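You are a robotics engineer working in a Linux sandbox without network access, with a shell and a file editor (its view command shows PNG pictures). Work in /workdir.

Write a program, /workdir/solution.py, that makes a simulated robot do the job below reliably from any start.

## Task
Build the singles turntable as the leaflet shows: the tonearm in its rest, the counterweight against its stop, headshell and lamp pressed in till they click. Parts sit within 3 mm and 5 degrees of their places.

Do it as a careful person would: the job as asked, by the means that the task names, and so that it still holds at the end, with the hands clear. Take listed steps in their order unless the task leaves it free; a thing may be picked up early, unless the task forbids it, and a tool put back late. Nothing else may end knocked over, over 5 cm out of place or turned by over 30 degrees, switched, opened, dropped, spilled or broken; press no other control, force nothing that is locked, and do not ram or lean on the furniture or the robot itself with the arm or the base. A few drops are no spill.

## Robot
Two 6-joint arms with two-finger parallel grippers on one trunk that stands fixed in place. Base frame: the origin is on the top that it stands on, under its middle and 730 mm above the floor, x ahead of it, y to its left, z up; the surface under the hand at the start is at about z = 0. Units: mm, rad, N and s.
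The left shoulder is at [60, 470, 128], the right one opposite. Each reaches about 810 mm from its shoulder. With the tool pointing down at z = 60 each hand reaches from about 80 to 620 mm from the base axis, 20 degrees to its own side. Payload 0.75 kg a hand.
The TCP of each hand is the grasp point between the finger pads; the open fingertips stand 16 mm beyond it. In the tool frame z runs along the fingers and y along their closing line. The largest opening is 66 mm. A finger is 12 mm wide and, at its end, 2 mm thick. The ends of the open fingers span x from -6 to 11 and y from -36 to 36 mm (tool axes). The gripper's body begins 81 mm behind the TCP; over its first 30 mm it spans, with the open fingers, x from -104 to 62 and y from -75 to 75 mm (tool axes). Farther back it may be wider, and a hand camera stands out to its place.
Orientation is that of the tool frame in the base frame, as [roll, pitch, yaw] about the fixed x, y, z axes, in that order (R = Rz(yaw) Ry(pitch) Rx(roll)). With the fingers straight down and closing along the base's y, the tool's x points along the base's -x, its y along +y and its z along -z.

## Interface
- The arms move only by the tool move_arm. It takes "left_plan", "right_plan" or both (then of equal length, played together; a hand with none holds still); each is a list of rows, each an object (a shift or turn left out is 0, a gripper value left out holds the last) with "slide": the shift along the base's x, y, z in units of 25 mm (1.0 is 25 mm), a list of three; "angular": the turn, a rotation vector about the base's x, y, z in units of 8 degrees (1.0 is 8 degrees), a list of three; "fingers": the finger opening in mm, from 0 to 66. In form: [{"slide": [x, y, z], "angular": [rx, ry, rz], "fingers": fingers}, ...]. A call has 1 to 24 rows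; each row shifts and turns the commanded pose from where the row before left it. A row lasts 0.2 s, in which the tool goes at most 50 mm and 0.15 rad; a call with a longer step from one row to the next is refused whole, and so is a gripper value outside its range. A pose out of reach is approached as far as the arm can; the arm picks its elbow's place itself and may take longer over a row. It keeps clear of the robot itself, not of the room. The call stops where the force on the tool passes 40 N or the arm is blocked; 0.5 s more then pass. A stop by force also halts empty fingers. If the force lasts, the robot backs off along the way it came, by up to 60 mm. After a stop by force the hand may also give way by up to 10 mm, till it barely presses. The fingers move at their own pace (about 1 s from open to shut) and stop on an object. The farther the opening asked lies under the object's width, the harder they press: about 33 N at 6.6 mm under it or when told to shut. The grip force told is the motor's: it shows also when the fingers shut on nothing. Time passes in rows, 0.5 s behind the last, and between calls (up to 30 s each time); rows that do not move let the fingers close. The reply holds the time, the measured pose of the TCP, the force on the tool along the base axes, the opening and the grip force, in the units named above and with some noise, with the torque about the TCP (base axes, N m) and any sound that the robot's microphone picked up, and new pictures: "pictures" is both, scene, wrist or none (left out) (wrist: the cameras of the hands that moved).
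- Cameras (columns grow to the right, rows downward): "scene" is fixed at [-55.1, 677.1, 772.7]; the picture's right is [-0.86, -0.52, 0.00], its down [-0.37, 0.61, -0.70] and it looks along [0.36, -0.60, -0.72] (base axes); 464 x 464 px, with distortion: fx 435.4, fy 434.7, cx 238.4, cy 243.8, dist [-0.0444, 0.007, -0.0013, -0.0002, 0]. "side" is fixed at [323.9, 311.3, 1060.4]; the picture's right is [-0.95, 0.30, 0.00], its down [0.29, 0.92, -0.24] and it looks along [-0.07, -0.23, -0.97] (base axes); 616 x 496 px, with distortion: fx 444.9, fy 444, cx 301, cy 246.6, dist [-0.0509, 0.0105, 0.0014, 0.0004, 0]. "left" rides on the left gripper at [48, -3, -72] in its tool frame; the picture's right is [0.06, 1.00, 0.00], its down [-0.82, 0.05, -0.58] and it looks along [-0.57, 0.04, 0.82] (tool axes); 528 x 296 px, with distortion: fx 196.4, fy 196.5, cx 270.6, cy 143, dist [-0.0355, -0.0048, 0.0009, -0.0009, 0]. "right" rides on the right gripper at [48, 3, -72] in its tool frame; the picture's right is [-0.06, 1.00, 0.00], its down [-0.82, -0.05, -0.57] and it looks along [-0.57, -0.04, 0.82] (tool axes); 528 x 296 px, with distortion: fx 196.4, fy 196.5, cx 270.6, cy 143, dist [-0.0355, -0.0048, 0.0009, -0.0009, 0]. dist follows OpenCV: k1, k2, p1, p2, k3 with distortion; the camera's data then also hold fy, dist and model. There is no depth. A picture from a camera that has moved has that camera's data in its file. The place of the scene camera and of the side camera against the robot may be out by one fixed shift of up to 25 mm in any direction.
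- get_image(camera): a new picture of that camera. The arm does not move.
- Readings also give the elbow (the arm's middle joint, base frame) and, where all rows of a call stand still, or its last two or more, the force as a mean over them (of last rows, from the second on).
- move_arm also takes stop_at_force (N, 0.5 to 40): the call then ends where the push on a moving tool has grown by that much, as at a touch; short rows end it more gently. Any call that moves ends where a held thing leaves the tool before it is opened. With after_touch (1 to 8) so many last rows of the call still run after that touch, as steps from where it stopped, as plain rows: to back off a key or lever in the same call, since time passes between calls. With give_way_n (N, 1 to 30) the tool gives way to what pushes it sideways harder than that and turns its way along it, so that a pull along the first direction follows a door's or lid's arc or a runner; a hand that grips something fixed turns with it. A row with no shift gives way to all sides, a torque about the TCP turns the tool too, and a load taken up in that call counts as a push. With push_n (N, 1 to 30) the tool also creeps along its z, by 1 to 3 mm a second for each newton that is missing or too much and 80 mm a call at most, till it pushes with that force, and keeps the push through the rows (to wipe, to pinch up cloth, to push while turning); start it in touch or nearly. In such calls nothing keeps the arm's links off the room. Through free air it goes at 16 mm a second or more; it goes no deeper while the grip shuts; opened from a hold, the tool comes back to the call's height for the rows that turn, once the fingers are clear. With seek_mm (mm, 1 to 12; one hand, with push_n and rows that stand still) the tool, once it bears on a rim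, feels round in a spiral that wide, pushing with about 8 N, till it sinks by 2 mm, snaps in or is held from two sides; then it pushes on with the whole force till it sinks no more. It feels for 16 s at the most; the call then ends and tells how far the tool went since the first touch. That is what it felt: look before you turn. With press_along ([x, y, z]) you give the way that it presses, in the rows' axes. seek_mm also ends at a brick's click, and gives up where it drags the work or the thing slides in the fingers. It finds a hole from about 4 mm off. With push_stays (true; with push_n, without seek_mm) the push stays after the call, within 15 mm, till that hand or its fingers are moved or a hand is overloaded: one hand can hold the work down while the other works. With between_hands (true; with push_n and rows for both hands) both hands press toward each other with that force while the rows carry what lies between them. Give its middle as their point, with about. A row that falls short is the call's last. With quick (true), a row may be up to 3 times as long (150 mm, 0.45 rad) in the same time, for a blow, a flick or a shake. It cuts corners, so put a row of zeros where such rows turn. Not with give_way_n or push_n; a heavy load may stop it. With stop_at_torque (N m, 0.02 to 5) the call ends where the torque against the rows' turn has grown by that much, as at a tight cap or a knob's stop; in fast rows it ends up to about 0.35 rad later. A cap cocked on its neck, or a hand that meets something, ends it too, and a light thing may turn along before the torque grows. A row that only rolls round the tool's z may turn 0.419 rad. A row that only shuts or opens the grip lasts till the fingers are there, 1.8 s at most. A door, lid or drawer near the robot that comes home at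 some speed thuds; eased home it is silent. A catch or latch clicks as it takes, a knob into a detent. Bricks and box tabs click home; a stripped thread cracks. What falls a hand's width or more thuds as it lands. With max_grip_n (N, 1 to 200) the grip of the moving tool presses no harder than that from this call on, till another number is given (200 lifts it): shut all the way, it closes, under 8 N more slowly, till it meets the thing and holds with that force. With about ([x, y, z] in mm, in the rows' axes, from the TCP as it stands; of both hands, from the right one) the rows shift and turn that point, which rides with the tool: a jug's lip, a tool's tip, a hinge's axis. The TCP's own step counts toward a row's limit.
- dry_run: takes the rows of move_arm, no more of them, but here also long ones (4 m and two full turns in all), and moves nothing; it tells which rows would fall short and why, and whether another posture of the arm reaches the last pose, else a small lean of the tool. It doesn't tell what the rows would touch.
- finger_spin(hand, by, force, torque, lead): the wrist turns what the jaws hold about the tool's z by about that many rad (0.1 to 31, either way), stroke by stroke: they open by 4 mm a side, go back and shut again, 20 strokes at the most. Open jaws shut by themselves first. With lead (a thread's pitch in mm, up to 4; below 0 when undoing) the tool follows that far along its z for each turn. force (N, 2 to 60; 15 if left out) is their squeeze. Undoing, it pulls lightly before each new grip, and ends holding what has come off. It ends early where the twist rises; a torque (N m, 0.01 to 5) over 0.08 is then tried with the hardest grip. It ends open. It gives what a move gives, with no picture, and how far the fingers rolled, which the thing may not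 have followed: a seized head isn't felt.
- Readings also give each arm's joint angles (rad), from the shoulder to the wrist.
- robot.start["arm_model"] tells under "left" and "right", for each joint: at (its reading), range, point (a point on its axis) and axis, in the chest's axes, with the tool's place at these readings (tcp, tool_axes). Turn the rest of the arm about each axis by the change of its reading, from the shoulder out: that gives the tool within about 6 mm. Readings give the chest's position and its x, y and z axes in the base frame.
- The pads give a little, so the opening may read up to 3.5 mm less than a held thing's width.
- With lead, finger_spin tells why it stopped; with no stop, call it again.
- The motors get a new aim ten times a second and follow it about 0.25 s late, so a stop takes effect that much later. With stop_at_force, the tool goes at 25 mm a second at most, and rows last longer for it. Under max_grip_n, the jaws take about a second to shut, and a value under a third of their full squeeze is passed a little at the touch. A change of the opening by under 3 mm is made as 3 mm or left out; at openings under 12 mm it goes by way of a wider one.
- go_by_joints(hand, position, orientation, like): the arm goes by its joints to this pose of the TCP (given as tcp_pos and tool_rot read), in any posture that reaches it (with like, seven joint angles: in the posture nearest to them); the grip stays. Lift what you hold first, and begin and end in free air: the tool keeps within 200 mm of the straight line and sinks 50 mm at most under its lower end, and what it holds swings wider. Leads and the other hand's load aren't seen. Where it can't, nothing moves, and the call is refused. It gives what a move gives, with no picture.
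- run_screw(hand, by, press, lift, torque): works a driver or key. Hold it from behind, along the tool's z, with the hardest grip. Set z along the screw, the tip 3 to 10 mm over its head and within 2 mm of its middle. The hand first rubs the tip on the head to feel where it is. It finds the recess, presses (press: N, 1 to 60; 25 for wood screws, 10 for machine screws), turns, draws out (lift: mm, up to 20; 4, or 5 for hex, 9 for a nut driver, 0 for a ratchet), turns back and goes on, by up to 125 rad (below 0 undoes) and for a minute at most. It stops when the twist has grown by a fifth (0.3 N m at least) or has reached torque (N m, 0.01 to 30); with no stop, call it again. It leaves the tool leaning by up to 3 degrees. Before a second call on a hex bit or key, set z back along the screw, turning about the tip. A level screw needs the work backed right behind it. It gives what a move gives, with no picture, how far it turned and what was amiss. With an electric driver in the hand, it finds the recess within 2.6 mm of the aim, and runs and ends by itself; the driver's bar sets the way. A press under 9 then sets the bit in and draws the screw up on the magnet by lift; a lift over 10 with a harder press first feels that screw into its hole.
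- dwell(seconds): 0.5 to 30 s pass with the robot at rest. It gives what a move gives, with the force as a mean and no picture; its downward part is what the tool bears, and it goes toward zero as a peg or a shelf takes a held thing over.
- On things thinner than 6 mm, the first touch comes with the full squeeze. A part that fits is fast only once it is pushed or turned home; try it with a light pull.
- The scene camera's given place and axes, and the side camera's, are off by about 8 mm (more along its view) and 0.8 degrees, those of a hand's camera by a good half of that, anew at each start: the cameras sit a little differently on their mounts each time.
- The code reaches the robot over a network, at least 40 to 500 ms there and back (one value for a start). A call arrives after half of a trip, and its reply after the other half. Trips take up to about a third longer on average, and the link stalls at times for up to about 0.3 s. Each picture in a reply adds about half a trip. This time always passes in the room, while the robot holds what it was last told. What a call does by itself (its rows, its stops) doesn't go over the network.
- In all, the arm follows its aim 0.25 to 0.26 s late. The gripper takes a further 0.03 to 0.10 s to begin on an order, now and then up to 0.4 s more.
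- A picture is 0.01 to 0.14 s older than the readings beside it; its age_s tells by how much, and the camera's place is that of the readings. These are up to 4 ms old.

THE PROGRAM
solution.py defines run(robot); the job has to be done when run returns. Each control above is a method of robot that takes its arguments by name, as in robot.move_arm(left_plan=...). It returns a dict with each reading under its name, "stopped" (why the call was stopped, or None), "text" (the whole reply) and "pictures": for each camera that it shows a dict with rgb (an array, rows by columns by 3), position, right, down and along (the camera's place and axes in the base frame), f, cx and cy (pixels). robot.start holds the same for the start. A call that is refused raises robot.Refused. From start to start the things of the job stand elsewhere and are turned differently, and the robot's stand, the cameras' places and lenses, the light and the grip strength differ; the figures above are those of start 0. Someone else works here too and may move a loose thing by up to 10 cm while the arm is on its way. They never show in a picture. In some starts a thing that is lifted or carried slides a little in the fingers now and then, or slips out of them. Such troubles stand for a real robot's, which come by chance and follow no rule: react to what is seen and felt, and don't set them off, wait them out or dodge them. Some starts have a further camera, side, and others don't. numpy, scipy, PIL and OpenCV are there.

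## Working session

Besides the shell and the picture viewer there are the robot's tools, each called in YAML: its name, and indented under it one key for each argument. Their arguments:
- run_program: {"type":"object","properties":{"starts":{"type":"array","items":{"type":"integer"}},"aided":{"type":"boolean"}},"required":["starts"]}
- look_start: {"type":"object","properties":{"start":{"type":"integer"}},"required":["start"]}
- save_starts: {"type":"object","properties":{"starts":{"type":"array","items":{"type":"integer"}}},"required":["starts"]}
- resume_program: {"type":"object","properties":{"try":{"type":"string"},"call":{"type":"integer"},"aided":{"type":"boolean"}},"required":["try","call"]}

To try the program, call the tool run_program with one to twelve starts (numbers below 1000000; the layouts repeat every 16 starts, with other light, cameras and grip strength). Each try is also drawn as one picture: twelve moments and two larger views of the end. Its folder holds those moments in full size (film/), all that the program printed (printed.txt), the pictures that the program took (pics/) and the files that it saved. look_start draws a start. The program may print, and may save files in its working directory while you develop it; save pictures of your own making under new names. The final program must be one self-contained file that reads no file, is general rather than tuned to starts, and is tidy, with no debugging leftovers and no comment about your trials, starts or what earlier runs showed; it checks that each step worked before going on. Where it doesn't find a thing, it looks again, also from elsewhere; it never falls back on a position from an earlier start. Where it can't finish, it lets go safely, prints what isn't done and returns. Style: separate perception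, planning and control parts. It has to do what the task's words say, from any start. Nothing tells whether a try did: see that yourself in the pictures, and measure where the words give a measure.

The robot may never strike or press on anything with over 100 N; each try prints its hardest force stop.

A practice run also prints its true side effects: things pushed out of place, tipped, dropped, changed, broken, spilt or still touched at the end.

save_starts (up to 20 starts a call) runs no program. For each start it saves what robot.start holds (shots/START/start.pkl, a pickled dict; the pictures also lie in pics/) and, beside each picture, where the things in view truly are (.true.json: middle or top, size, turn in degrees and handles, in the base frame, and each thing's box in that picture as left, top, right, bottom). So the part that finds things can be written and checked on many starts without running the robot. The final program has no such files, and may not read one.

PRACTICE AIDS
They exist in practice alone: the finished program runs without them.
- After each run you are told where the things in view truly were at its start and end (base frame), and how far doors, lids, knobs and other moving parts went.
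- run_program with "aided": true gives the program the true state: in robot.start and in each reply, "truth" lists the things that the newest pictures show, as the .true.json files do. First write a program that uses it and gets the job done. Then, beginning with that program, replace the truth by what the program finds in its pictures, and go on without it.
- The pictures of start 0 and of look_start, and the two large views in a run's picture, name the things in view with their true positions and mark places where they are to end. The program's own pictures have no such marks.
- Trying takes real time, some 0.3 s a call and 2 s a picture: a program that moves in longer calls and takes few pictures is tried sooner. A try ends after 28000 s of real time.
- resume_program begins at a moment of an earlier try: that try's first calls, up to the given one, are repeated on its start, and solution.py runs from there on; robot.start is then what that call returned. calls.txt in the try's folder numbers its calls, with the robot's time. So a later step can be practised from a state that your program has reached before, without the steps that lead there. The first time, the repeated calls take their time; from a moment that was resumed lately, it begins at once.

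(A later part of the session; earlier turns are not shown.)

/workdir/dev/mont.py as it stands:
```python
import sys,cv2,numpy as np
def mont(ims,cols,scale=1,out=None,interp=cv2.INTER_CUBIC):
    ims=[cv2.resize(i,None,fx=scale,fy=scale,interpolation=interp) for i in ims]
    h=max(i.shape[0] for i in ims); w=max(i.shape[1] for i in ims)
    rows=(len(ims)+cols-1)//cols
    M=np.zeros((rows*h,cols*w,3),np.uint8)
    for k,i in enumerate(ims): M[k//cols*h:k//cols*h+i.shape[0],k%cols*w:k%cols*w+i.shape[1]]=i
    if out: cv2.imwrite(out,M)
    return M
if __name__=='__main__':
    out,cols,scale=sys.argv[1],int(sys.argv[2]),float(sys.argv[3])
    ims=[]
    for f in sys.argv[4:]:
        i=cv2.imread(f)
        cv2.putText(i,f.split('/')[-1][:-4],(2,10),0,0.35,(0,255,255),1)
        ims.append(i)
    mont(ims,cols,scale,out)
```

```bash
cd /workdir && sed -n '/^# =*$/,$p' solution.py | awk '/Models/{f=1} f' | head -0; cat src/20_models.py; cat dev/dims.json | tr -d ' \n'; echo; cat dev/n.sh dev/hooks.py dev/build.py; cat dev/trace.py
```

```text
# ======================================================================================
# The things. Each is described in its own frame; the kit's frames have x to its back and z up.
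# ======================================================================================

(TABLE, TEAL, MAT, BLACK, SILVER, STEEL, BRASS, WOOD, RED, YELLOW, WHITE, BAND, DULL, HOLE, PAPER, FINGER,
 UNKNOWN) = range(17)
NONDESCRIPT = (DULL, UNKNOWN)

# For each material: its mean lightness, red against green and yellow against blue, then the lower triangle
# of the Cholesky factor of their covariance.
TONES = np.array([
$TONES])
TONE_MEAN = TONES[:, :3]
TONE_WHITENING = np.linalg.inv([[[a, 0, 0], [b, c, 0], [d, e, f]] for a, b, c, d, e, f in TONES[:, 3:]])
TONE_PEAK = np.log(np.linalg.det(TONE_WHITENING))

ORIGIN = np.zeros(3)
DECK = $ph
BEARING = np.array([$bx, $by, DECK])
SOCKET = np.array([$sx, $sy, DECK])
PIVOT = np.array([$vx, $vy, DECK])
REST = np.array([$rx, $ry, DECK])
TUBE = np.array([0, 0, $tz])


def hole(axis, through, radius):
    """The dark mouth of a hole in a face that looks along the axis."""
    return rod(axis, through, 0, 0.1, radius, HOLE)


def block(centre, half_x, half_y, heights, material, trust=1.0):
    x, y, z = centre
    return box((x - half_x, x + half_x), (y - half_y, y + half_y), np.add(heights, z), material, trust)


PLINTH = Shape([
    block(ORIGIN, $px, $py, ($pz0, DECK), TEAL, 0.5),
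    block(ORIGIN, 110, 142, (0, $pz0), UNKNOWN, 0),
    rod(Z, BEARING, 0, 0.1, $matr, MAT),
    rod(Z, BEARING, 0, $bearh, $bearr, BRASS),
    hole(Z, BEARING + $bearh * Z, $bearo),
    rod(Z, SOCKET, 0, $sh, $sr, BLACK),
    rod(Z, PIVOT, 0, $flh, $flr, SILVER),
    rod(Z, PIVOT, $flh, $vh, $vr, BLACK),
    rod(Z, PIVOT, $vh, $pinh, $pinr, STEEL),
    rod(Z, REST, 0, $rh, $rr, BLACK),
    block(REST, $rt, $rw, ($rh, $rb), BLACK),
    block(REST + $rm * Y, $rt, $rp, ($rb, $rtop), BLACK),
    block(REST - $rm * Y, $rt, $rp, ($rb, $rtop), BLACK)])

BOARD = Shape([
    block(ORIGIN, $bX, $bY, (0, $bh), WOOD),
    rod(Z, ($h1x, $h1y, 0), $bh, $h1h, $h1r, WOOD),
    hole(Z, ($h1x, $h1y, $h1h), $h1o),
    rod(Z, ($h2x, $h2y, 0), $bh, $h2h, $h2r, WOOD),
    hole(Z, ($h2x, $h2y, $h2h), $h2o),
    rod(Z, ($tx, $ty, 0), $bh, $th, $tr, WOOD, 0.5),
    rod(Z, ($tx, $ty, 0), $th, 46, 4.5, WOOD, 0),
    block(($fx, $ty, 0), 4, 8, ($bh, 60), UNKNOWN, 0),
    block(($kx, $ky, 0), $kX, $kY, ($bh, $kh), WOOD, 0.5)])

LEAFLET = Shape([
    Hull([(x + back, y, z) for x, z in (($Lx0, 0), ($Lx1, $Lh)) for y in (-$Lw, $Lw) for back in (0, 2)], PAPER, 0.3),
    *(Hull([(x, y + side, z) for x, z in (($Wx0, 0), ($Wx1, 0), ($Wx2, $Wh)) for side in (-1, 1)], PAPER, 0.3)
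      for y in (-$Wy, $Wy))])

HUB = Shape([
    rod(Z, ORIGIN, 0, $hub0, $shr, STEEL),
    rod(Z, ORIGIN, $hub0, $hub1, $hubr, WHITE),
    rod(Z, ORIGIN, $hub1, $hubT, $spr, STEEL),
    rod(Z, ORIGIN, $hubT, $hubL, $spr, STEEL, 0.5, $sptip)], is_round=True)

PLATTER = Shape([
    rod(Z, ORIGIN, $Pb0, $Pbh - 0.2, $Pbr, DULL, 0),
    rod(Z, ORIGIN, $Pbh - 0.2, $Pbh, $Pbr, SILVER),
    hole(Z, $Pbh * Z, $Po),
    *(block(ORIGIN, *half, heights, material, trust) for half in ((73, $Psw), ($Psw, 73))
      for heights, material, trust in ((($Psz0, $Psz1 - 0.2), DULL, 0), (($Psz1 - 0.2, $Psz1), SILVER, 1))),
    rod(Z, ORIGIN, 0, $Ph - 0.2, 87, DULL, 0, bore=71.5),
    rod(Z, ORIGIN, $Ph - 0.2, $Ph, $Pmr, BLACK, bore=$Pmi)])

ADAPTER = Shape([
    rod(Z, ORIGIN, 0, $ah1, $ar, YELLOW),
    rod(Z, ORIGIN, $ah1, $ah2, $ar, YELLOW, 0.3, $ar1),
    rod(Z, ORIGIN, $ah2, $ah, $ar1, YELLOW, 0.3, $ar2),
    hole(Z, $ah * Z, $ao),
    hole(-Z, ORIGIN, $ao0)], is_round=True)

TONEARM = Shape([
    rod(Z, ORIGIN, 0, $Hh, $Hr, SILVER),
    rod(X, TUBE, $fr1, 0, $tubr, SILVER),
    rod(X, TUBE, $fr0, $fr1, $frr, BLACK),
    rod(X, TUBE, 9, $st1, $str, BLACK),
    rod(X, TUBE, $st1, $stub1, $stubr, STEEL)])

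WEIGHT = Shape([
    rod(Z, ORIGIN, -$cwh, $cwh, $cwr, BRASS),
    hole(Z, $cwh * Z, $cwo),
    hole(-Z, -$cwh * Z, $cwo)], is_round=True)

HEADSHELL = Shape([
    box(($hs0, $hs1), (-$hsw, $hsw), ($hsz0, $hsz1), RED),
    box(($hb0, $hb1), (-$hbw, $hbw), ($hbz, $hsz0), RED),
    rod(X, ORIGIN, $cl0, $cl1, $clr, BLACK),
    rod(X, ORIGIN, $cl1, $pl1, $plr, STEEL)])

LAMP = Shape([
    rod(Z, ORIGIN, 0, $l0, $lpr, STEEL),
    rod(Z, ORIGIN, $l0, $l1, $lr, SILVER),
    rod(Z, ORIGIN, $l1, $l2, $lbr, BAND),
    rod(Z, ORIGIN, $l2, $lL, $lcr, SILVER)], is_round=True)

SHAPES = {"plinth": PLINTH, "board": BOARD, "leaflet": LEAFLET, "hub": HUB, "platter": PLATTER, "adapter": ADAPTER,
          "tonearm": TONEARM, "weight": WEIGHT, "headshell": HEADSHELL, "lamp": LAMP}

# Where the parts that have a cradle on the board lie in it.
CRADLES = {"tonearm": Pose(t=($tx, $ty, $th)),
           "weight": Pose(turn(Y, 90), (70, -6, 32)),
           "headshell": Pose(t=(-50.5, -5, 39.5))}

STOCKED_BOARD = Shape(BOARD.solids + [solid.placed(pose) for name, pose in CRADLES.items()
                                      for solid in SHAPES[name].solids])

# The middle of each round part's bulk on its axis: turned end over end about it, the part looks much the same.
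BULK = {"hub": 35.5, "adapter": 5.0, "lamp": 28.0}

# The robot: each finger in the tool's frame when shut, the gripper's body, the fingers' span, the mast and an arm.
FINGERS = [Shape([
    Hull([(x, side * y, 16) for x in (-2.72, 7.1) for y in (0, 1.67)]
         + [(x, side * y, -60) for x in (-30.39, 22.22) for y in (7.74, 35.26)], FINGER),
    rod(side * Y, (12, 0, -50), 4, 36, 14, UNKNOWN, 0),
    box((-22, 22), (side * 8, side * 38), (-81, -57), UNKNOWN, 0)]) for side in (-1, 1)]
GRIPPER = Shape([box((-38, 28), (-77, 77), (-106, -76), UNKNOWN, 0), box((20, 63), (-13, 13), (-94, -70), UNKNOWN, 0),
                 box((-118, -36), (-26, 26), (-144, -96), UNKNOWN, 0), box((-42, 42), (-42, 42), (-215, -106), UNKNOWN, 0)])
SPAN = Shape([Hull([(x, y, 18) for x in (-5, 9) for y in (-37, 37)]
                   + [(x, y, -81) for x in (-34, 28) for y in (-72, 72)], UNKNOWN, 0)])
MAST = Shape([rod(Z, ORIGIN, 0, 75, 62, UNKNOWN, 0), rod(Z, ORIGIN, 75, 900, 36, UNKNOWN, 0)])
FOOT = Shape([rod(Z, ORIGIN, 0, 25, 125, UNKNOWN, 0), rod(Z, ORIGIN, 25, 150, 85, UNKNOWN, 0)])
UPPER_ARM = Shape([rod(Z, ORIGIN, 0, 306, 60, UNKNOWN, 0)])
FOREARM = Shape([rod(Z, ORIGIN, 0, 300, 45, UNKNOWN, 0, 40)])


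def finger_parts(tool, opening):
    return [(finger, tool @ Pose(t=side * opening / 2 * Y)) for side, finger in zip((-1, 1), FINGERS)]


def arm_parts(linkage, angles):
    """The foot, the upper arm and the forearm as (shape, pose)."""
    shoulder, _, elbow, wrist = linkage.chain(angles)[0][:4]
    return [(FOOT, Pose(t=shoulder * [1, 1, 0])), (UPPER_ARM, Pose(swing(Z, elbow - shoulder), shoulder)),
            (FOREARM, Pose(swing(Z, wrist - elbow), elbow))]
{"ph":45.83072641486533,"pz0":10.0061199628758,"px":116.17912573308725,"py":148.63577460433783,"bx":5.297442565892992,"by":40.43372022146584,"matr":90.92233782559737,"bearr":11.600333476917285,"bearh":4.3764497074120925,"bearo":4.052965279287485,"sx":-96.79112249426781,"sy":-34.55016950801114,"sr":9.168341227176136,"sh":12.061985845914787,"vx":70.71320891502138,"vy":-104.77353071942714,"flr":20.43825885495827,"flh":6.306651562993941,"vr":14.585874926516771,"vh":26.028022794866448,"pinr":4.782750175490105,"pinh":46.93454952034723,"rx":-21.62179725112554,"ry":-104.80176857567999,"rr":3.5692407614598505,"rh":47.12890908728978,"rw":7.62994058275381,"rt":3.7064489798479876,"rb":51.214721016840485,"rm":6.902869680686963,"rp":1.1357164743833454,"rtop":60.91891548617663,"bh":16,"bX":120,"bY":110,"h1x":70.58304324242678,"h1y":65.46101891241521,"h1r":11.83676807193746,"h1h":48.33350196219769,"h1o":4.222108688879096,"h2x":-4.708036583652756,"h2y":65.37975896831585,"h2r":11.898108302770869,"h2h":30.327217877506744,"h2o":3.2137959564594203,"tx":55.19669620392073,"ty":-76.55451738609699,"tr":13.543764607422863,"th":25.388978543707907,"fx":-43,"kx":-78.06925638114602,"ky":-5.051374988170461,"kX":18.794517730746566,"kY":11.71556710120415,"kh":23.5067880741934,"Lx0":-91.68155803169985,"Lx1":50.720176654870855,"Lh":265,"Lw":209.81984133448668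,"hubr":24.970061736757412,"hub0":29.575573217185823,"hub1":41.268856108132155,"spr":3.308235138328041,"shr":3.2342564630706305,"hubL":77.2192662767755,"Pb0":10.2,"Pbh":25.329470356413083,"Pbr":20.14466788254557,"Po":3.3179616226745696,"Psw":5.85,"Psz0":16.0,"Psz1":24.0,"Pm0":24.329604592431505,"Pr":84.94952445614159,"Pi":73.08314355206939,"Ph":24.848049797813584,"Pmr":85.09602313798526,"Pmi":73.01972019094316,"ar":18.48635969376497,"ah":14.8,"ah1":9.949924899058916,"ar0":18.5,"ar1":11,"ah2":13.4,"ar2":4.5,"ao":3.1583430842402342,"ao0":3.4479464296620796,"Hr":12.902926189710579,"Hh":37.687607927891335,"tz":29.43208291792674,"tubr":4.195374836617082,"fr0":-125.48263510249775,"fr1":-108.8567460712186,"frr":7.740968408838975,"st1":19.651637261708352,"str":7.661955828441461,"stubr":4.808889942797481,"stub1":48.75838617319612,"cwr":15.752939410497268,"cwh":10.30636560355507,"cwo":4.994479938346115,"hs0":-48.36863074123748,"hs1":-10.69843320475427,"hsw":9.35269554062927,"hsz0":1.509739084175692,"hsz1":4.327383051177332,"hb0":-44.29747049022539,"hb1":-12.732487500310631,"hbw":8.1395623240052,"hbz":-14.60633168922059,"cl0":-11.885085992100857,"cl1":-4.747429599148017,"clr":6.564060851693276,"plr":3.493844166300659,"pl1":5.681039135781497,"lr":6.865358708714707,"l0":11.430043202984912,"l1":34.16048241823966,"l2":40.46520458942262,"lL":45.31858544730258,"lpr":1.7117181356102757,"lbr":7.373707244463937,"lcr":6.723190882076161,"Wx0":-98.75544452780521,"Wx1":97.10565670331464,"Wx2":6.339245094703492,"Wh":184.28844948246677,"Wy":209.06825623450672,"hubT":74.73005704861086,"sptip":1.8}
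#!/bin/bash
# dev/n.sh run from to [grep -v pattern]
awk -v a=${2:-0} -v b=${3:-99999} '$1>=a && $1<=b' runs/$1/notes.txt | grep -v -E "${4:-^$}" | sed -E 's/ +/ /g; s/\[ /[/g; s/; the commanded pose is now the measured one//' | cut -c1-${W:-170}
def _mis(a,r): return _short(JOB.misfit(a[1])) if a[1] in JOB.world.parent else ''
def _arm(a,r):
    h=a[1]; W=JOB.world; n=W.children(h)
    return f'{a[3]}N '+(_mis((0,n[0]),0) if n else '')+f' F{a[0].reply[h+"_ft_force"]} gap {a[0].gap(h)}'
_trace(Scout,'survey',True); _trace(Job,'fit',True); _trace(Scout,'locate',True,lambda a,r:_where(a[1]))
for _n in ('take','hand_over','put_down'): _trace(Job,_n,True,lambda a,r:_where(a[1]))
_trace(Job,'grasp',True,lambda a,r:f'gap {JOB.arms.gap(a[2].hand)}'); _trace(Job,'make_ready'); _trace(Relay,'plan') if 0 else 0
for _n in ('present','insert','release'): _trace(Job,_n,True,_mis)
_trace(Job,'sits',False,lambda a,r:_mis(a,r)+' '+_where(a[1]))
for _n in ('press','seek'): _trace(Arms,_n,False,_arm)
_trace(Scout,'look',False,_held); _trace(Motion,'home_in'); _trace(globals(),'sight'); _trace(globals(),'choose_grip'); _trace(globals(),'track')
for _n in ('fit','present'): _snapping(Job,_n)
"""python dev/build.py [extra files]: concatenates src/ into solution.py"""
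import glob,json,re,sys
NAMES='table teal mat black silver steel brass wood red yellow white band dull hole paper finger unknown'.split()
def fill(text,dims=None,digits=1):
    d=dims or json.load(open('/workdir/dev/dims.json')); T=json.load(open('/workdir/dev/tones.json'))
    text=text.replace('$TONES',''.join(('    ('+', '.join('%.3f'%v for v in t).replace('-0.000','0.000')+'),').ljust(80)+'# '+n+'\n' for t,n in zip(T,NAMES)))
    return re.sub(r'\$(\w+)',lambda m:'%g'%round(d[m[1]],digits) if digits==1 else repr(float(d[m[1]])),text)
def parts(): return [(f,fill(open(f).read()) if 'models' in f else open(f).read()) for f in sorted(glob.glob('/workdir/src/*.py'))]
if __name__=='__main__':
    P=[t.strip('\n') for f,t in parts()]+[open(f).read() for f in sys.argv[1:]]
    open('/workdir/solution.py','w').write(P[0]+'\n\n'+'\n\n\n'.join(P[1:]).rstrip('\n')+'\n')
# dev harness: records calls, traces job steps, replays an earlier record before going live
import pickle as _pickle, traceback as _tb, time as _time, json as _json, os as _os
np.set_printoptions(precision=1,suppress=True,linewidth=220)
_TRUE={'spoked platter':'platter','spindle hub':'hub','tonearm':'tonearm','centre adapter':'adapter','counterweight':'weight','headshell':'headshell','stylus lamp':'lamp','turntable plinth':'plinth','parts board':'board','turntable leaflet':'leaflet'}
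class Done(BaseException): pass
class Rec:
    def __init__(s,robot,old=None):
        s.robot=robot; s.old=old or []; s.start=old[0][2] if old else robot.start; s.Refused=robot.Refused if robot else ValueError
        s.log=[('start',{},s.start)]; s.notes=[]; s.depth=0; s.t0=_time.time(); s.truth={}; s.snaps=[]
    def __getattr__(s,n):
        def g(**k):
            if len(s.log)<len(s.old):
                n0,k0,r=s.old[len(s.log)]
                if n0!=n or set(k0)!=set(k): raise Done(f'replay differs at {len(s.log)}: {n0} {set(k0)} / {n} {set(k)}')
            elif s.robot is None: raise Done('end of record')
            else:
                try: r=getattr(s.robot,n)(**k)
                except s.Refused as e: r=('refused',str(e))
            s.log.append((n,k,r))
            if isinstance(r,tuple): s.note('REFUSED',r[1][:200]); raise s.Refused(r[1])
            for t in r.get('truth') or []: s.truth[_TRUE.get(t['name'],t['name'])]=t
            lines=[l for l in r.get('text','').split('\n') if l and not l.startswith(('time_s','left_','right_','chest','truth','left joints','right joints','stopped in'))]
            if n!='get_image' and (lines or r.get('stopped')): s.note('>>',(r.get('stopped') or '').replace('; the commanded pose is now the measured one','').replace('stopped in ',''),' | '.join(lines)[:400])
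            return r
        return g
    def note(s,*a):
        line=f'{len(s.log)-1:4d} '+' '*s.depth+' '.join(str(x) for x in a); s.notes.append(line)
        if s.robot is None and _os.environ.get('V'): print(line,flush=True)
    def save(s):
        for n,k,r in s.log:
            if isinstance(r,dict):
                for p in r.get('pictures',{}).values(): p['rgb']=np.asarray(p['rgb'],np.uint8)
        _pickle.dump((s.log,s.notes),open('rec.pkl','wb')); open('notes.txt','w').write('\n'.join(s.notes)+'\n')
REC=None; JOB=None
def _short(v):
    if isinstance(v,Stance): return f"<{v.hand} w{v.grip.width:g} d{v.grip.spot[2]:g} lean{degrees_between(v.tool.R[:,2],-Z):.0f} op{v.opening:.0f} c{v.cost:.1f}>"
    if isinstance(v,Misfit): return f'aside {v.aside:.1f} short {v.short:.1f} tilt {v.tilt:.1f}'
    if isinstance(v,Support): return f'{v.share*100:.0f}/{v.count:.0f}'
    if isinstance(v,Handover): return _short(v.giving)+_short(v.taking)+f' c{v.cost:.1f}'
    if isinstance(v,Pose): return str(v.t)
    if isinstance(v,(float,np.floating)): return f'{v:.2f}'
    if isinstance(v,tuple): return ' '.join(map(_short,v))
    if isinstance(v,(str,int,bool,np.bool_)): return str(v)
    if isinstance(v,dict) and v and isinstance(next(iter(v.values())),Support): return ' '.join(f'{k[:4]}{s.share*100:.0f}/{s.count:.0f}'+'!'*int(s.denies) for k,s in v.items() if s.count>8 and 'finger' not in k)
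    if isinstance(v,list) and v and isinstance(v[0],Sighting): return ' '.join(f'[m{f.merit:.0f} s{f.support.share:.2f}/{f.support.count:.0f} o{f.odds/max(f.pixels,1):.1f}]' for f in v[:3])
    return ''
def _where(name):
    W=JOB.world
    if name not in W.parent: return '-'
    P=JOB.motion.pose(name); c=P(SHAPES[name].centre)
    out=f'{name} at {c} tilt {degrees_between(P.R[:,2],Z):.1f}'
    if name in REC.truth: t=REC.truth[name]; out+=f" true-est {np.array(t['centre'])-c} tilt {t['tilt']} yaw {t['yaw']}"
    return out
def _trace(owner,name,enter=False,after=None):
    f=owner[name] if isinstance(owner,dict) else getattr(owner,name,None)
    if f is None: return
    def g(*a,**k):
        label=name+' '+' '.join(x for x in a if isinstance(x,str)); t=_time.time()
        if enter: REC.note(label,f'({_time.time()-REC.t0:.0f}s)'); REC.depth+=1
        try: r=f(*a,**k)
        except Unable as e: REC.note('UNABLE',label,':',e); raise
        finally: REC.depth-=enter
        extra=after(a,r) if after else ''
        if not enter or _short(r) or extra: REC.note('='+label,_short(r),extra,f'{_time.time()-t:.0f}s' if _time.time()-t>5 and not enter else '')
        return r
    if isinstance(owner,dict): owner[name]=g
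    else: setattr(owner,name,g)
def _held(a,r):
    W=JOB.world; n=[n for n,p in W.parent.items() if p==a[1]]
    return '' if not n else f'| held {W.mean[n[0]].t} ax {W.mean[n[0]].R[:,2]*57.3} gap {JOB.arms.gap(a[1])} | '+_where(n[0])
import io as _io
class _P(_pickle.Pickler):
    def persistent_id(s,o): return o.__name__ if isinstance(o,type) and globals().get(o.__name__) is o and o.__module__==Pose.__module__ else 'REC' if o is REC else None
class _U(_pickle.Unpickler):
    def persistent_load(s,n): return globals()[n]
def snap(extra=None):
    if REC.robot is None: return
    for v in JOB.world.views: vars(v.picture).pop('all_rays',None)
    with open(f'snap{len(REC.log)-1}.pkl','wb') as f: _P(f).dump((vars(JOB),extra))
def _snapping(owner,name):
    f=getattr(owner,name)
    def g(*a,**k): snap((name,a[1:])); return f(*a,**k)
    setattr(owner,name,g)
exec(open('/workdir/dev/hooks.py').read())
_run=run
def run(robot,old=None,cfg=None):
    global REC
    cfg=cfg or (_json.load(open('/workdir/dev/cfg.json')) if robot else {})
    REC=Rec(robot,old); init=Job.__init__
    def grab(s,r):
        global JOB; JOB=s
        if not cfg.get('resume'): return init(s,r)
        state,extra=_U(open(f"/workdir/runs/{cfg['resume']}/snap{cfg['call']}.pkl",'rb')).load(); vars(s).update(state)
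        REC.log+=[('skipped',{},{})]*cfg['call']
        if cfg.get('exec'): exec(open('/workdir/dev/'+cfg['exec']).read(),globals()); experiment(s,*extra[1])
    Job.__init__=grab
    try: _run(REC)
    except Done as e: print(e)
    except Exception: REC.note(_tb.format_exc()[-900:]); print(_tb.format_exc().strip().split('\n')[-1])
    Job.__init__=init
    if robot: REC.save()
```

```bash
cd /workdir && grep -n -E "^ *[0-9]+ +fit " runs/017_start4/notes.txt | head -30; ls runs/017_start4 runs/017_start4/film
```

```text
9:  24 fit hub (84s)
39:  52 fit platter (167s)
71:  83 fit adapter (255s)
105: 110 fit tonearm (365s)
140: 141 fit weight (455s)
181: 175 fit headshell (553s)
212: 205 fit headshell (639s)
230: 219 fit headshell (723s)
257: 236 fit headshell (771s)
272: 246 fit lamp (799s)
307: 283 fit lamp (923s)
329: 307 fit lamp (991s)
407: 405 fit lamp (1255s)
481: 510 fit lamp (1534s)
557: 615 fit lamp (1826s)
runs/017_start4:
calls.txt
film
film.png
notes.txt
pics
printed.txt
rec.pkl
snap110.pkl
snap125.pkl
snap141.pkl
snap156.pkl
snap175.pkl
snap189.pkl
snap205.pkl
snap219.pkl
snap236.pkl
snap24.pkl
snap246.pkl
snap260.pkl
snap283.pkl
snap307.pkl
snap37.pkl
snap405.pkl
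snap510.pkl
snap52.pkl
snap615.pkl
snap69.pkl
snap83.pkl
snap97.pkl
solution.py

runs/017_start4/film:
00_0s.png
01_42s.png
02_119s.png
03_178s.png
04_270s.png
05_375s.png
06_599s.png
07_827s.png
08_1087s.png
09_1276s.png
10_1493s.png
11_1723s.png
```

View /workdir/start0/pics/000_scene.png

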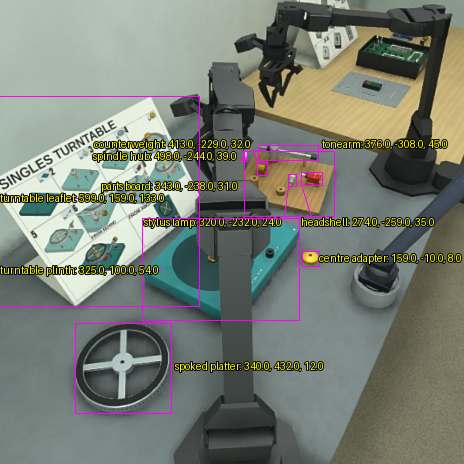

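```bash
cd /workdir && W=200 dev/n.sh 017_start4 175 310
```

```text
 175 =look right plin83/47 boar71/65 leaf81/9 plat75/40 tone68/38 weig74/50 
 175 =release weight 74/50 aside 0.4 short 1.4 tilt 0.0 
 175 =sits weight True aside 0.4 short 1.4 tilt 0.0 weight at [378.8 -59.7 103.4] tilt 89.5 true-est [-2.8 3.7 -2.4] tilt 90 yaw -91.0 
 175 fit headshell (553s)
 175 locate headshell (553s)
 177 =look right boar81/135 lamp73/58 
 180 =look right boar80/77 lamp80/44 
 180 =sight headshell [m487 s0.76/129 o2.8] [m487 s0.75/129 o2.8] [m487 s0.75/129 o2.8] 
 180 =locate headshell headshell at [263. -288.9 35.8] tilt 1.1 true-est [-1. 3.9 -0.8] tilt 90 yaw -98.0 
 180 =sits headshell False aside 242.7 short -59.4 tilt 1.6 headshell at [263. -288.9 35.8] tilt 1.1 true-est [-1. 3.9 -0.8] tilt 90 yaw -98.0 
 180 take headshell (564s)
 180 =choose_grip headshell <right w18 d8 lean0 op36 c0.0> 
 180 grasp headshell (564s)
 183 =look right boar78/144 lamp75/41 head77/54 
 185 =look right boar79/139 lamp71/20 head75/78 
 186 =home_in right 1.10 
 187 =grasp headshell [-26.4 0. 2.8] gap 15.8 
 189 =look right boar79/124 lamp79/41 head63/90 | held [-26.2 -0. 3.1] ax [-0.1 -0.1 -57.3] gap 15.8 | headshell at [263.1 -289.9 79.5] tilt 0.4 true-est [-1.1 3.9 -1.5] tilt 90 yaw -98.0 
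 189 =take headshell headshell at [263.1 -289.9 79.5] tilt 0.4 true-est [-1.1 3.9 -1.5] tilt 90 yaw -98.0 
 189 =make_ready headshell <right w18 d8 lean1 op36 c0.1> 
 189 present headshell (581s)
 191 =look right plin77/125 boar64/22 tone78/69 head61/94 | held [-26.3 -0.1 1.4] ax [-0.8 0.1 -57.3] gap 15.8 | headshell at [177.4 -57.5 98.9] tilt 0.3 true-est [-2.4 2.5 0.1] tilt 90 yaw -90.0 
 193 =look right plin74/123 boar65/24 plat37/12 tone80/77 head61/95 | held [-26.2 -0.2 1.2] ax [-0.9 0.1 -57.3] gap 15.8 | headshell at [185.4 -56.4 97.7] tilt 0.3 true-est [-2.4 2.4 -0.7] tilt 90 yaw
 198 =home_in right 1.47 15s
 198 =present headshell aside 1.5 short 12.8 tilt 0.3 
 198 insert headshell right (607s)
 200 =press right 4N aside 2.2 short 0.1 tilt 0.3 F[-0.2, -1.2, -1.3] gap 15.8 9s
 201 =track headshell 
 201 =look right plin74/149 boar66/26 plat68/33 tone73/82 weig79/15 head54/72 | held [-26.2 -0.2 1.3] ax [-1.2 0. -57.3] gap 15.8 | headshell at [204.8 -55.8 101.5] tilt 0.5 true-est [-1.8 1.8 -0.5] t
 203 =press right 12N aside 5.4 short -0.7 tilt 2.1 F[0.9, 0.7, -0.8] gap 15.8 12s
 204 =track headshell 
 204 =look right plin76/150 boar67/26 plat68/37 tone65/73 weig78/14 head51/78 | held [-26.2 -0.1 1.3] ax [-1.3 0.1 -57.3] gap 15.8 | headshell at [205.3 -55.1 105.1] tilt 2.3 true-est [-2.3 2.1 -1.1] 
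 205 UNABLE insert headshell right : the headshell has not gone onto its seat
 205 UNABLE fit headshell : the headshell has not gone onto its seat
 205 fit headshell (639s)
 205 =make_ready headshell <right w18 d8 lean1 op36 c0.1> 
 205 present headshell (639s)
 207 =look right plin76/122 boar71/22 tone63/66 head62/95 | held [-26.2 -0.2 1.2] ax [-0.8 0.3 -57.3] gap 15.8 | headshell at [175.6 -54.5 97.7] tilt 0.3 true-est [-2.6 1.5 -0.7] tilt 90 yaw -90.0 
 209 =look right plin72/122 boar66/25 plat77/20 tone70/80 weig80/9 head62/94 | held [-26.2 -0.2 1.2] ax [-0.7 0.2 -57.3] gap 15.8 | headshell at [186.8 -54.7 101.5] tilt 0.3 true-est [-1.8 1.7 -0.5] t
 213 =home_in right 0.79 11s
 213 =present headshell aside 0.8 short 12.2 tilt 0.1 
 213 insert headshell right (657s)
 215 =press right 4N aside 0.7 short 9.5 tilt 0.5 F[-0.8, -3.9, -1.7] gap 15.8 9s
 216 >> the right tool went since the first touch: [1.1, -0.4, -1.2]
 217 =seek right 8N aside 2.1 short 8.0 tilt 2.4 F[-1.5, -2.0, -0.9] gap 15.8 49s
 218 =track headshell 
 218 =track tonearm [69.5 -104.7 74.6] 
 218 =look right plin73/130 boar64/24 plat73/21 tone81/80 head59/89 | held [-26.1 -0.1 1.2] ax [-0.9 0.2 -57.3] gap 15.8 | headshell at [196. -56.1 98.6] tilt 2.8 true-est [-2. 2.1 -0.6] tilt 88 yaw -
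 219 UNABLE insert headshell right : the headshell has not gone onto its seat
 219 UNABLE fit headshell : the headshell has not gone onto its seat
 219 put_down headshell (723s)
 219 UNABLE put_down headshell : there is no room to put the headshell down
 219 fit headshell (723s)
 219 =make_ready headshell <right w18 d8 lean1 op36 c0.1> 
 219 present headshell (723s)
 221 =look right plin78/123 boar71/24 tone80/66 head61/92 | held [-26.1 -0.2 1. ] ax [-0.4 0.3 -57.3] gap 15.8 | headshell at [176. -59.2 102.3] tilt 2.1 true-est [-2. 2.2 -0.3] tilt 88 yaw -90.0 
 223 =look right plin76/126 boar67/26 plat85/14 tone81/81 head62/93 | held [-26.1 -0.2 0.8] ax [0. 0.3 -57.3] gap 15.8 | headshell at [186.7 -58.5 104.9] tilt 1.6 true-est [-1.7 1.5 -0.9] tilt 88 yaw 
 224 =home_in right 0.57 
 224 =present headshell aside 0.4 short 11.6 tilt 0.3 
 224 insert headshell right (733s)
 226 =press right 4N aside 1.7 short -0.1 tilt 0.5 F[0.5, -1.3, -0.4] gap 15.8 8s
 227 =track headshell 
 227 =look right plin77/146 boar65/26 plat71/31 tone71/83 weig77/10 head55/75 | held [-26. -0.2 0.8] ax [-0.5 0.3 -57.3] gap 15.8 | headshell at [205.7 -56.7 104.7] tilt 3.2 true-est [-1.7 1.7 -0.7] t
 229 =press right 12N aside 3.2 short 0.1 tilt 2.4 F[0.3, 1.5, -1.1] gap 15.8 8s
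 230 =track headshell 
 230 =look right plin70/151 boar62/26 plat74/34 tone60/74 head53/74 | held [-26. -0.1 0.8] ax [-0.4 0.3 -57.3] gap 15.8 | headshell at [205.9 -55.9 107. ] tilt 4.4 true-est [-1.9 1.9 -1. ] tilt 86 yaw
 231 >> heard: snap
 232 =press right 20N aside 4.5 short -6.2 tilt 4.3 F[0.2, 0.7, -3.0] gap 15.8 11s
 233 =track headshell 
 233 =track tonearm [69.7 -104.9 74.7] 
 233 =look right plin76/130 boar65/27 plat73/35 tone81/82 head56/70 | held [-26.1 -0.2 0.7] ax [0.5 0.3 -57.3] gap 15.8 | headshell at [211.5 -55.2 108.2] tilt 5.5 true-est [-2.5 2.2 -0.2] tilt 85 yaw
 233 =insert headshell right aside 1.9 short -0.9 tilt 1.0 
 233 release headshell (764s)
 236 =track tonearm [69.3 -104.7 73. ] 
 236 =track headshell [-51.5 -103.5 110.6] 
 236 =look right plin79/128 boar72/35 lamp73/26 plat72/66 tone76/81 weig75/24 head72/52 
 236 =release headshell 72/52 aside 5.1 short 0.5 tilt 1.2 
 236 =sits headshell False aside 5.1 short 0.5 tilt 1.2 headshell at [208.5 -57.3 106.5] tilt 2.3 true-est [-0.5 1.3 -9.5] tilt 90 yaw -89.0 
 236 UNABLE fit headshell : the headshell does not seem to sit right
 236 fit headshell (771s)
 236 locate plinth (771s)
 240 =track headshell [-45. -105.7 108.5] 
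 240 =track hub 
 240 =look right hub58/20 plat72/192 adap69/27 tone82/20 head72/35 
 242 =look right boar78/32 leaf81/22 hub68/24 plat69/197 adap70/29 tone78/51 weig77/14 
 242 =sight plinth [m2095 s0.80/142 o1.2] [m2095 s0.80/143 o1.2] [m2095 s0.80/141 o1.2] 
 242 =locate plinth plinth at [281.5 46.6 53.4] tilt 0.0 true-est [-3.5 3.4 0.6] tilt 0 yaw -89.0 
 242 locate headshell (787s)
 244 =look right boar64/56 lamp78/31 hub64/17 plat67/101 adap62/19 tone76/67 weig76/23 plin79/134 
 246 =track hub 
 246 =look right hub55/25 plat72/163 adap69/39 tone80/48 plin78/86 
 246 =sight headshell [m327 s0.82/112 o2.5] [m194 s0.46/121 o2.4] [m187 s0.50/96 o2.4] 
 246 =locate headshell headshell at [210.8 -58.4 98.4] tilt 1.3 true-est [-2.8 2.4 -1.4] tilt 90 yaw -89.0 
 246 =sits headshell True aside 0.5 short 1.0 tilt 1.3 headshell at [210.8 -58.4 98.4] tilt 1.3 true-est [-2.8 2.4 -1.4] tilt 90 yaw -89.0 
 246 fit lamp (799s)
 246 locate lamp (799s)
 248 =look right boar80/111 plin69/34 
 250 =track headshell 
 250 =look right boar82/169 plin71/27 head47/20 
 250 =sight lamp [m166 s0.74/130 o1.7] [m162 s0.73/128 o1.7] [m158 s0.69/136 o1.7] 
 250 =locate lamp lamp at [293.2 -250.2 25.3] tilt 92.7 true-est [-2.2 4.2 -1.3] tilt 90 yaw -144.0 
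 250 =sits lamp False aside 304.6 short -30.6 tilt 92.7 lamp at [293.2 -250.2 25.3] tilt 92.7 true-est [-2.2 4.2 -1.3] tilt 90 yaw -144.0 
 250 take lamp (812s)
 250 =choose_grip lamp <right w14 d11 lean50 op32 c6.9> 8s
 250 grasp lamp (820s)
 254 =look right boar63/137 lamp71/39 
 256 =look right boar65/133 lamp72/52 
 257 =home_in right 0.77 
 258 =grasp lamp [-17.9 0. 33.9] gap 13.7 
 260 =look right boar80/167 lamp62/39 | held [-12.8 0. 33.6] ax [33.5 0.4 -46.5] gap 13.7 | lamp at [292.9 -247.7 66.7] tilt 86.5 true-est [-0.9 1.7 0.3] tilt 90 yaw -147.0 
 260 =take lamp lamp at [292.9 -247.7 66.7] tilt 86.5 true-est [-0.9 1.7 0.3] tilt 90 yaw -147.0 
 260 =make_ready lamp <right w14 d11 lean36 op32 c3.4> 
 260 present lamp (849s)
 263 =track lamp [-12.8 -0.1 45.7] 
 263 =look right plat72/41 plin67/63 head82/29 lamp68/26 | held [-12.3 -0.1 47.1] ax [27. -0.7 -50.5] gap 13.7 | lamp at [181.7 9.6 85.2] tilt 7.9 true-est [2.3 2.4 6.8] tilt 4 yaw -10.0 
 265 =look right plat78/54 plin75/59 head80/29 lamp71/25 | held [-12.2 -0. 47.4] ax [26.6 -0.7 -50.7] gap 13.7 | lamp at [184.8 11.2 87.9] tilt 0.5 true-est [1.2 2.8 8.1] tilt 11 yaw -10.0 
 270 =home_in right 1.06 16s
 270 =present lamp aside 0.9 short 14.6 tilt 0.1 
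 270 insert lamp right (882s)
 272 =press right 4N aside 1.0 short 4.5 tilt 0.5 F[-2.2, -6.7, -2.1] gap 13.7 7s
 273 =look right plat76/51 plin73/64 head79/33 lamp74/26 | held [-12.4 -0. 47.8] ax [26.6 -0.7 -50.8] gap 13.7 | lamp at [184.9 11.4 73.2] tilt 0.6 true-est [1.1 2.6 7.8] tilt 12 yaw -10.0 
 275 =press right 12N aside 1.9 short 4.0 tilt 1.8 F[-3.3, -5.5, -2.6] gap 13.7 7s
 276 =look right plat76/54 plin74/66 head82/33 lamp71/26 | held [-12.5 -0. 47.9] ax [26.7 -0.6 -50.7] gap 13.7 | lamp at [185.2 11.9 73. ] tilt 1.7 true-est [0.8 2.1 8. ] tilt 12 yaw -10.0 
 278 =press right 20N aside 3.4 short 3.9 tilt 3.6 F[-3.3, -4.8, -2.8] gap 13.7 9s
 279 =look right plat77/56 plin75/66 head80/35 lamp75/29 | held [-12.5 -0. 47.9] ax [26.7 -0.3 -50.7] gap 13.7 | lamp at [185.6 12.7 73. ] tilt 3.4 true-est [1.4 1.3 8. ] tilt 12 yaw -11.0 
 281 =press right 30N aside 5.4 short 0.1 tilt 5.4 F[-1.7, -3.4, -2.0] gap 13.7 9s
 282 =look right plat77/48 plin69/71 head78/36 lamp67/27 | held [-9.6 -0. 48.6] ax [26.8 -0. -50.7] gap 13.7 | lamp at [180.9 13.8 69.8] tilt 5.2 true-est [4.1 1.2 11.2] tilt 18 yaw -11.0 
 283 UNABLE insert lamp right : the lamp has not gone onto its seat
 283 UNABLE fit lamp : the lamp has not gone onto its seat
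 283 fit lamp (923s)
 283 =make_ready lamp <right w14 d11 lean28 op32 c1.9> 
 283 present lamp (923s)
 285 =look right plat75/71 plin75/71 head81/14 lamp69/25 | held [-9.2 -0. 48.4] ax [26.4 -0.2 -50.9] gap 13.7 | lamp at [185.9 9.5 96.1] tilt 0.7 true-est [4.1 0.5 10.9] tilt 18 yaw -24.0 
 287 =look right plat74/79 plin76/71 head80/16 lamp71/28 | held [-9. -0. 48.4] ax [26. -0.3 -51.1] gap 13.7 | lamp at [186.6 10.6 91.4] tilt 0.7 true-est [3.4 0.4 11.6] tilt 19 yaw -23.0 
 288 =home_in right 0.67 
 288 =present lamp aside 0.3 short 12.2 tilt 0.1 
 288 insert lamp right (933s)
 290 =press right 4N aside 0.6 short -7.1 tilt 0.5 F[-0.1, -0.9, -1.2] gap 13.7 8s
 291 =look right plat79/77 plin76/66 head80/10 lamp71/28 | held [-9. -0. 48.7] ax [25.7 -0.4 -51.2] gap 13.7 | lamp at [185.5 10.2 62.1] tilt 0.8 true-est [3.5 0.8 9.9] tilt 19 yaw -25.0 
 293 =press right 12N aside 1.2 short -7.0 tilt 1.5 F[-4.2, -8.4, -2.9] gap 13.7 6s
 294 =look right plat77/78 plin76/65 head79/15 lamp71/27 | held [-9. -0.1 49. ] ax [25.5 -0.5 -51.3] gap 13.7 | lamp at [186.1 11. 61.9] tilt 1.6 true-est [3.9 -0. 11.1] tilt 19 yaw -25.0 
 296 =press right 20N aside 3.6 short -7.3 tilt 3.5 F[0.1, 1.3, -0.7] gap 13.7 7s
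 297 =look right plat76/83 plin77/75 head80/17 lamp69/24 | held [-9. -0.1 49.1] ax [25.6 -0.4 -51.3] gap 13.7 | lamp at [187. 12.7 61.8] tilt 3.4 true-est [4. -0.7 10.2] tilt 19 yaw -25.0 
 299 =press right 30N aside 7.8 short -9.8 tilt 5.9 F[-0.4, 0.7, -0.3] gap 13.3 7s
 300 =look right plat75/93 plin77/85 head79/24 lamp70/27 | held [-8.9 -0. 47.1] ax [24.1 -0.9 -52. ] gap 13.3 | lamp at [190.7 14.5 61.1] tilt 6.8 true-est [1.3 0.5 10.9] tilt 13 yaw -18.0 
 301 UNABLE insert lamp right : the lamp has not gone onto its seat
 301 UNABLE fit lamp : the lamp has not gone onto its seat
 301 put_down lamp (969s)
 305 =press right 3N aside 623.1 short -46.9 tilt 0.3 F[-2.9, 1.1, 0.6] gap 13.3 7s
 306 >> heard: thud
 307 =put_down lamp lamp at [371.1 -584.3 22.6] tilt 0.3 true-est [30.9 -105.7 -744.6] tilt 90 yaw -162.0 
 307 fit lamp (991s)
 307 locate plinth (991s)
```

```bash
cd /workdir && cat dev/core.py && cat src/15_linkage.py && cat dev/e_lag3.py | head -40 && grep -n -E "^ *[0-9]+ +(fit|present) " runs/017_start2/notes.txt | tail -8
```

```text
import pickle,glob,sys,os,json,time
sys.path.insert(0,'/workdir/dev')
import build
from mont import mont
for _f,_t in build.parts(): exec(compile(_t,_f,'exec'))
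np.set_printoptions(precision=2,suppress=True,linewidth=200)
def toolpose(r,h): return Pose(Rotation.from_euler('xyz',r[h+'_tool_rot']).as_matrix(),r[h+'_tcp_pos'])
TRUE={'spoked platter':'platter','spindle hub':'hub','tonearm':'tonearm','centre adapter':'adapter','counterweight':'weight','headshell':'headshell','stylus lamp':'lamp','turntable plinth':'plinth','parts board':'board','turntable leaflet':'leaflet'}
def truth(start):
    out={}
    for f in glob.glob(f'/workdir/shots/{start%16}/pics/*.true.json'):
        for t in json.load(open(f))['things']: out[TRUE[t['name']]]=t
    return out
def draw(pic,things,cam,scale=2,crop=None,label=''):
    e=Edges(pic,things,cam,range(len(things)),3,2.5)
    im=cv2.resize(pic.rgb[:,:,::-1].astype(np.uint8),None,fx=scale,fy=scale,interpolation=cv2.INTER_CUBIC)
    for i,u in enumerate(e.pixel):
        cv2.circle(im,tuple(np.round((u+.5)*scale-.5).astype(int)),1 if scale>1.9 else 0,(255,0,255) if e.sides[i,0]!=e.sides[i,1] else (255,120,0),-1)
    if crop is not None:
        x,y,w,h=crop; x=int(np.clip(x-w/2,0,pic.size[0]-w)*scale); y=int(np.clip(y-h/2,0,pic.size[1]-h)*scale); im=im[y:y+int(h*scale),x:x+int(w*scale)].copy()
    cv2.putText(im,label,(2,12),0,0.45,(0,255,255))
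    return im
def load_views(run,start):
    st=pickle.load(open(f'shots/{start%16}/start.pkl','rb')); L=pickle.load(open(f'runs/{run}/log.pkl','rb'))
    K={h:Linkage(st['arm_model'][h],Pose(np.array(st['chest axes']).T,st['chest position'])) for h in HANDS}
    V=[]; M={h:[] for h in HANDS}
    for tag,r in L:
        for h in HANDS:
            if h in r['pictures']:
                pic=Picture(r['pictures'][h]); M[h].append(toolpose(r,h).inv@pic.told)
                v=View(h,pic,{g:Posture(K[g].solve(toolpose(r,g),K[g].angles(r[g+'_joint angles'])),r[g+'_finger_gap']) for g in HANDS}); v.tag=tag; V.append(v)
    return World(K,{h:(M[h][0] if M[h] else Pose()) for h in HANDS}),V
def show(W,views,out='pics/m.png',cols=3,scale=1,name=None,size=(130,110)):
    ims=[]
    for v in views:
        C=W.camera(v); crop=None if name is None else (*v.picture.project(C.inv(W.pose(name,v)(SHAPES[name].centre))),*size)
        ims.append(draw(v.picture,list(W.scene(v).values()),C,scale,crop,getattr(v,'tag','')[:22]))
    return mont(ims,cols,1,out) if out else ims
def load_rec(run):
    log,notes=pickle.load(open(f'runs/{run}/rec.pkl','rb')); return log,notes
def rec_views(run):
    log,_=load_rec(run); st=log[0][2]
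    class R: start=st
    A=Arms(R); M={h:A.told[h].inv@Picture(st['pictures'][h]).told for h in HANDS}; V=[]
    for i,(n,k,r) in enumerate(log[1:],1):
        if isinstance(r,tuple): continue
        if 'left_tcp_pos' in r: A._read(r)
        for h in HANDS:
            if h in r.get('pictures',{}): v=View(h,Picture(r['pictures'][h]),A.postures); v.tag=str(i); v.call=i; V.append(v)
    return World(A.linkages,M),V
def load_snap(run,call):
    class U(pickle.Unpickler):
        def persistent_load(s,n): return globals().get(n)
    return U(open(f'runs/{run}/snap{call}.pkl','rb')).load()
class Linkage:
    """The nominal kinematics of one arm. Its six angles follow the right arm's signs on both sides."""

    JOINTS = [0, 1, 3, 4, 5, 6]

    def __init__(self, model, chest):
        points, axes = np.array(model["point"]), np.array(model["axis"])
        side = np.sign(axes[0][2])
        self.signs = np.array([side, 1, 1, side, 1, side])
        self.base = chest @ Pose(t=points[1])
        upper = points[3] - points[1]
        self.lengths = [np.linalg.norm(v) for v in (upper, points[5] - points[3], model["tcp"] - points[5])]
        self.crank = np.arctan2(upper @ np.cross(axes[1], Z), upper[2]) - model["at"][1]
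        self.limits = np.array(model["range"])[self.JOINTS]

    def angles(self, reading):
        return np.array(reading)[self.JOINTS] * self.signs

    def chain(self, q):
        """The point and the axis of each joint, and the tool's pose."""
        swivel = self.base.R @ rot(Z * q[0])
        fore = swivel @ rot(Y * (q[1] + q[2]))
        rolled = fore @ rot(Z * q[3])
        tool = rolled @ rot(Y * q[4]) @ rot(Z * q[5])
        shoulder = self.base.t
        elbow = shoulder + self.lengths[0] * (swivel @ rot(Y * (q[1] + self.crank)))[:, 2]
        wrist = elbow + self.lengths[1] * fore[:, 2]
        points = np.array([shoulder, shoulder, elbow, wrist, wrist, wrist])
        axes = np.array([swivel[:, 2], swivel[:, 1], swivel[:, 1], fore[:, 2], rolled[:, 1], tool[:, 2]])
        return points, axes, Pose(tool, wrist + self.lengths[2] * tool[:, 2])

    def pose(self, q):
        return self.chain(q)[2]

    def jacobian(self, q):
        points, axes, tool = self.chain(q)
        return np.vstack([np.cross(axes, tool.t - points).T, axes.T])

    def solve(self, pose, like=None):
        """The angles that give a pose (nearest to like, else with the wrist bent down), or None out of reach."""
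        upper, fore, hand = self.lengths
        pose = self.base.inv @ pose
        x, y, z = pose.t - hand * pose.R[:, 2]
        span = np.sqrt(x * x + y * y + z * z)
        cosine = (span ** 2 - upper ** 2 - fore ** 2) / (2 * upper * fore)
        if abs(cosine) >= 1:
            return None
        bend = np.arccos(cosine)
        lean = np.arctan2(np.hypot(x, y), z) - np.arctan2(fore * np.sin(bend), upper + fore * cosine)
        swivel = np.arctan2(y, x)
        w = (rot(Z * swivel) @ rot(Y * (lean + bend))).T @ pose.R
        q = np.array([swivel, lean - self.crank, bend + self.crank, np.arctan2(w[1, 2], w[0, 2]),
                      np.arccos(np.clip(w[2, 2], -1, 1)), np.arctan2(w[2, 1], -w[2, 0])])
        if like is None:
            return q
        options = [q, q * [1, 1, 1, 1, -1, 1] + [0, 0, 0, np.pi, 0, np.pi]]
        options = [like + (option - like + np.pi) % (2 * np.pi) - np.pi for option in options]
        return min(options, key=lambda option: np.abs(option - like).sum())

    def room(self, q):
        """How far the posture keeps from the joints' limits and from a straight elbow or wrist."""
        if q is None:
            return -1.0
        points = self.chain(q)[0]
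        return float(min((q - self.limits[:, 0]).min(), (self.limits[:, 1] - q).min(), q[4] - 0.15,
                         q[2] - self.crank - 0.2, (np.hypot(*(points[3] - points[0])[:2]) - 70) / 200))


def run(robot):
    np.set_printoptions(precision=1,suppress=True,linewidth=200)
    rec=Rec(robot); A=Arms(rec); rng=np.random.default_rng(0); cmd={}; h='left'; L=A.linkages[h]
    def joints(P):
        r=rec.go_by_joints(hand=h,position=list(P.t),orientation=list(Rotation.from_matrix(P.R).as_euler('xyz'))); A._read(r); cmd[h]=P
    def go(v,n,**k):
        s=A._call(h,[{"slide":list(np.array(v)/n/25)}]*n,**k); cmd[h]=cmd[h].moved(v); return s
    def err(): return A.told[h].t-cmd[h].t
    def txt(): return [l for l in A.reply['text'].split('\n') if not l.startswith(('time_s','left_','right_','chest'))]
    try:
        for P in (Pose(pointing(-60,0),(300,200,200)),Pose(pointing(-70,15),(280,-70,190))):
            joints(P)
            for n,jit in ((2,0),(8,0),(8,2)):
                E=[]
                for k in range(6):
                    j=rng.uniform(-jit,jit,3)*[1,1,0]
                    go(-50*Z+j,n); E.append(err()); go(50*Z-j,3)
                print(n,jit,np.array(E).T.tolist() and ' | '.join(str(e) for e in np.array(E).T))
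            E=[]
            for k in range(4): A._call(h,[{}]*2); E.append(err())
            print('still',' | '.join(str(e) for e in np.array(E).T))
        joints(Pose(pointing(0,0),(300,620,150))); joints(Pose(pointing(0,0),(300,620,80))); A._call(h,[{'fingers':0}]); go(-40*Z,4)
        for F,kw in ((3,{}),(8,{}),(5,dict(give_way_n=3))):
            t=A.reply['time_s']; p=A.told[h].t
            A._call(h,[{}],push_n=F,press_along=[0,0,-1],**kw); print(F,'t',round(A.reply['time_s']-t,1),p,A.told[h].t,A.reply[h+'_ft_force'],txt())
            A._call(h,[{}]*3); print('  after',A.told[h].t,A.reply[h+'_ft_force'])
            go(40*Z,4); print('  up 40',A.told[h].t); go(-20*Z,4)
        p=A.told[h].t; t=A.reply['time_s']; joints(A.told[h]); print('zero joints',A.told[h].t-p,A.reply['time_s']-t)
        print(rec.dry_run(left_plan=[{'slide':[0,0,1]}])['text'])
        go(100*Z,4)
    except Exception: _tb.print_exc()
255: 253  present headshell (843s)
280: 270 fit lamp (900s)
297: 284  present lamp (946s)
329: 308 fit lamp (1056s)
336: 308 fit lamp (1058s)
343: 308 fit lamp (1060s)
350: 308 fit lamp (1063s)
357: 308 fit lamp (1065s)
```

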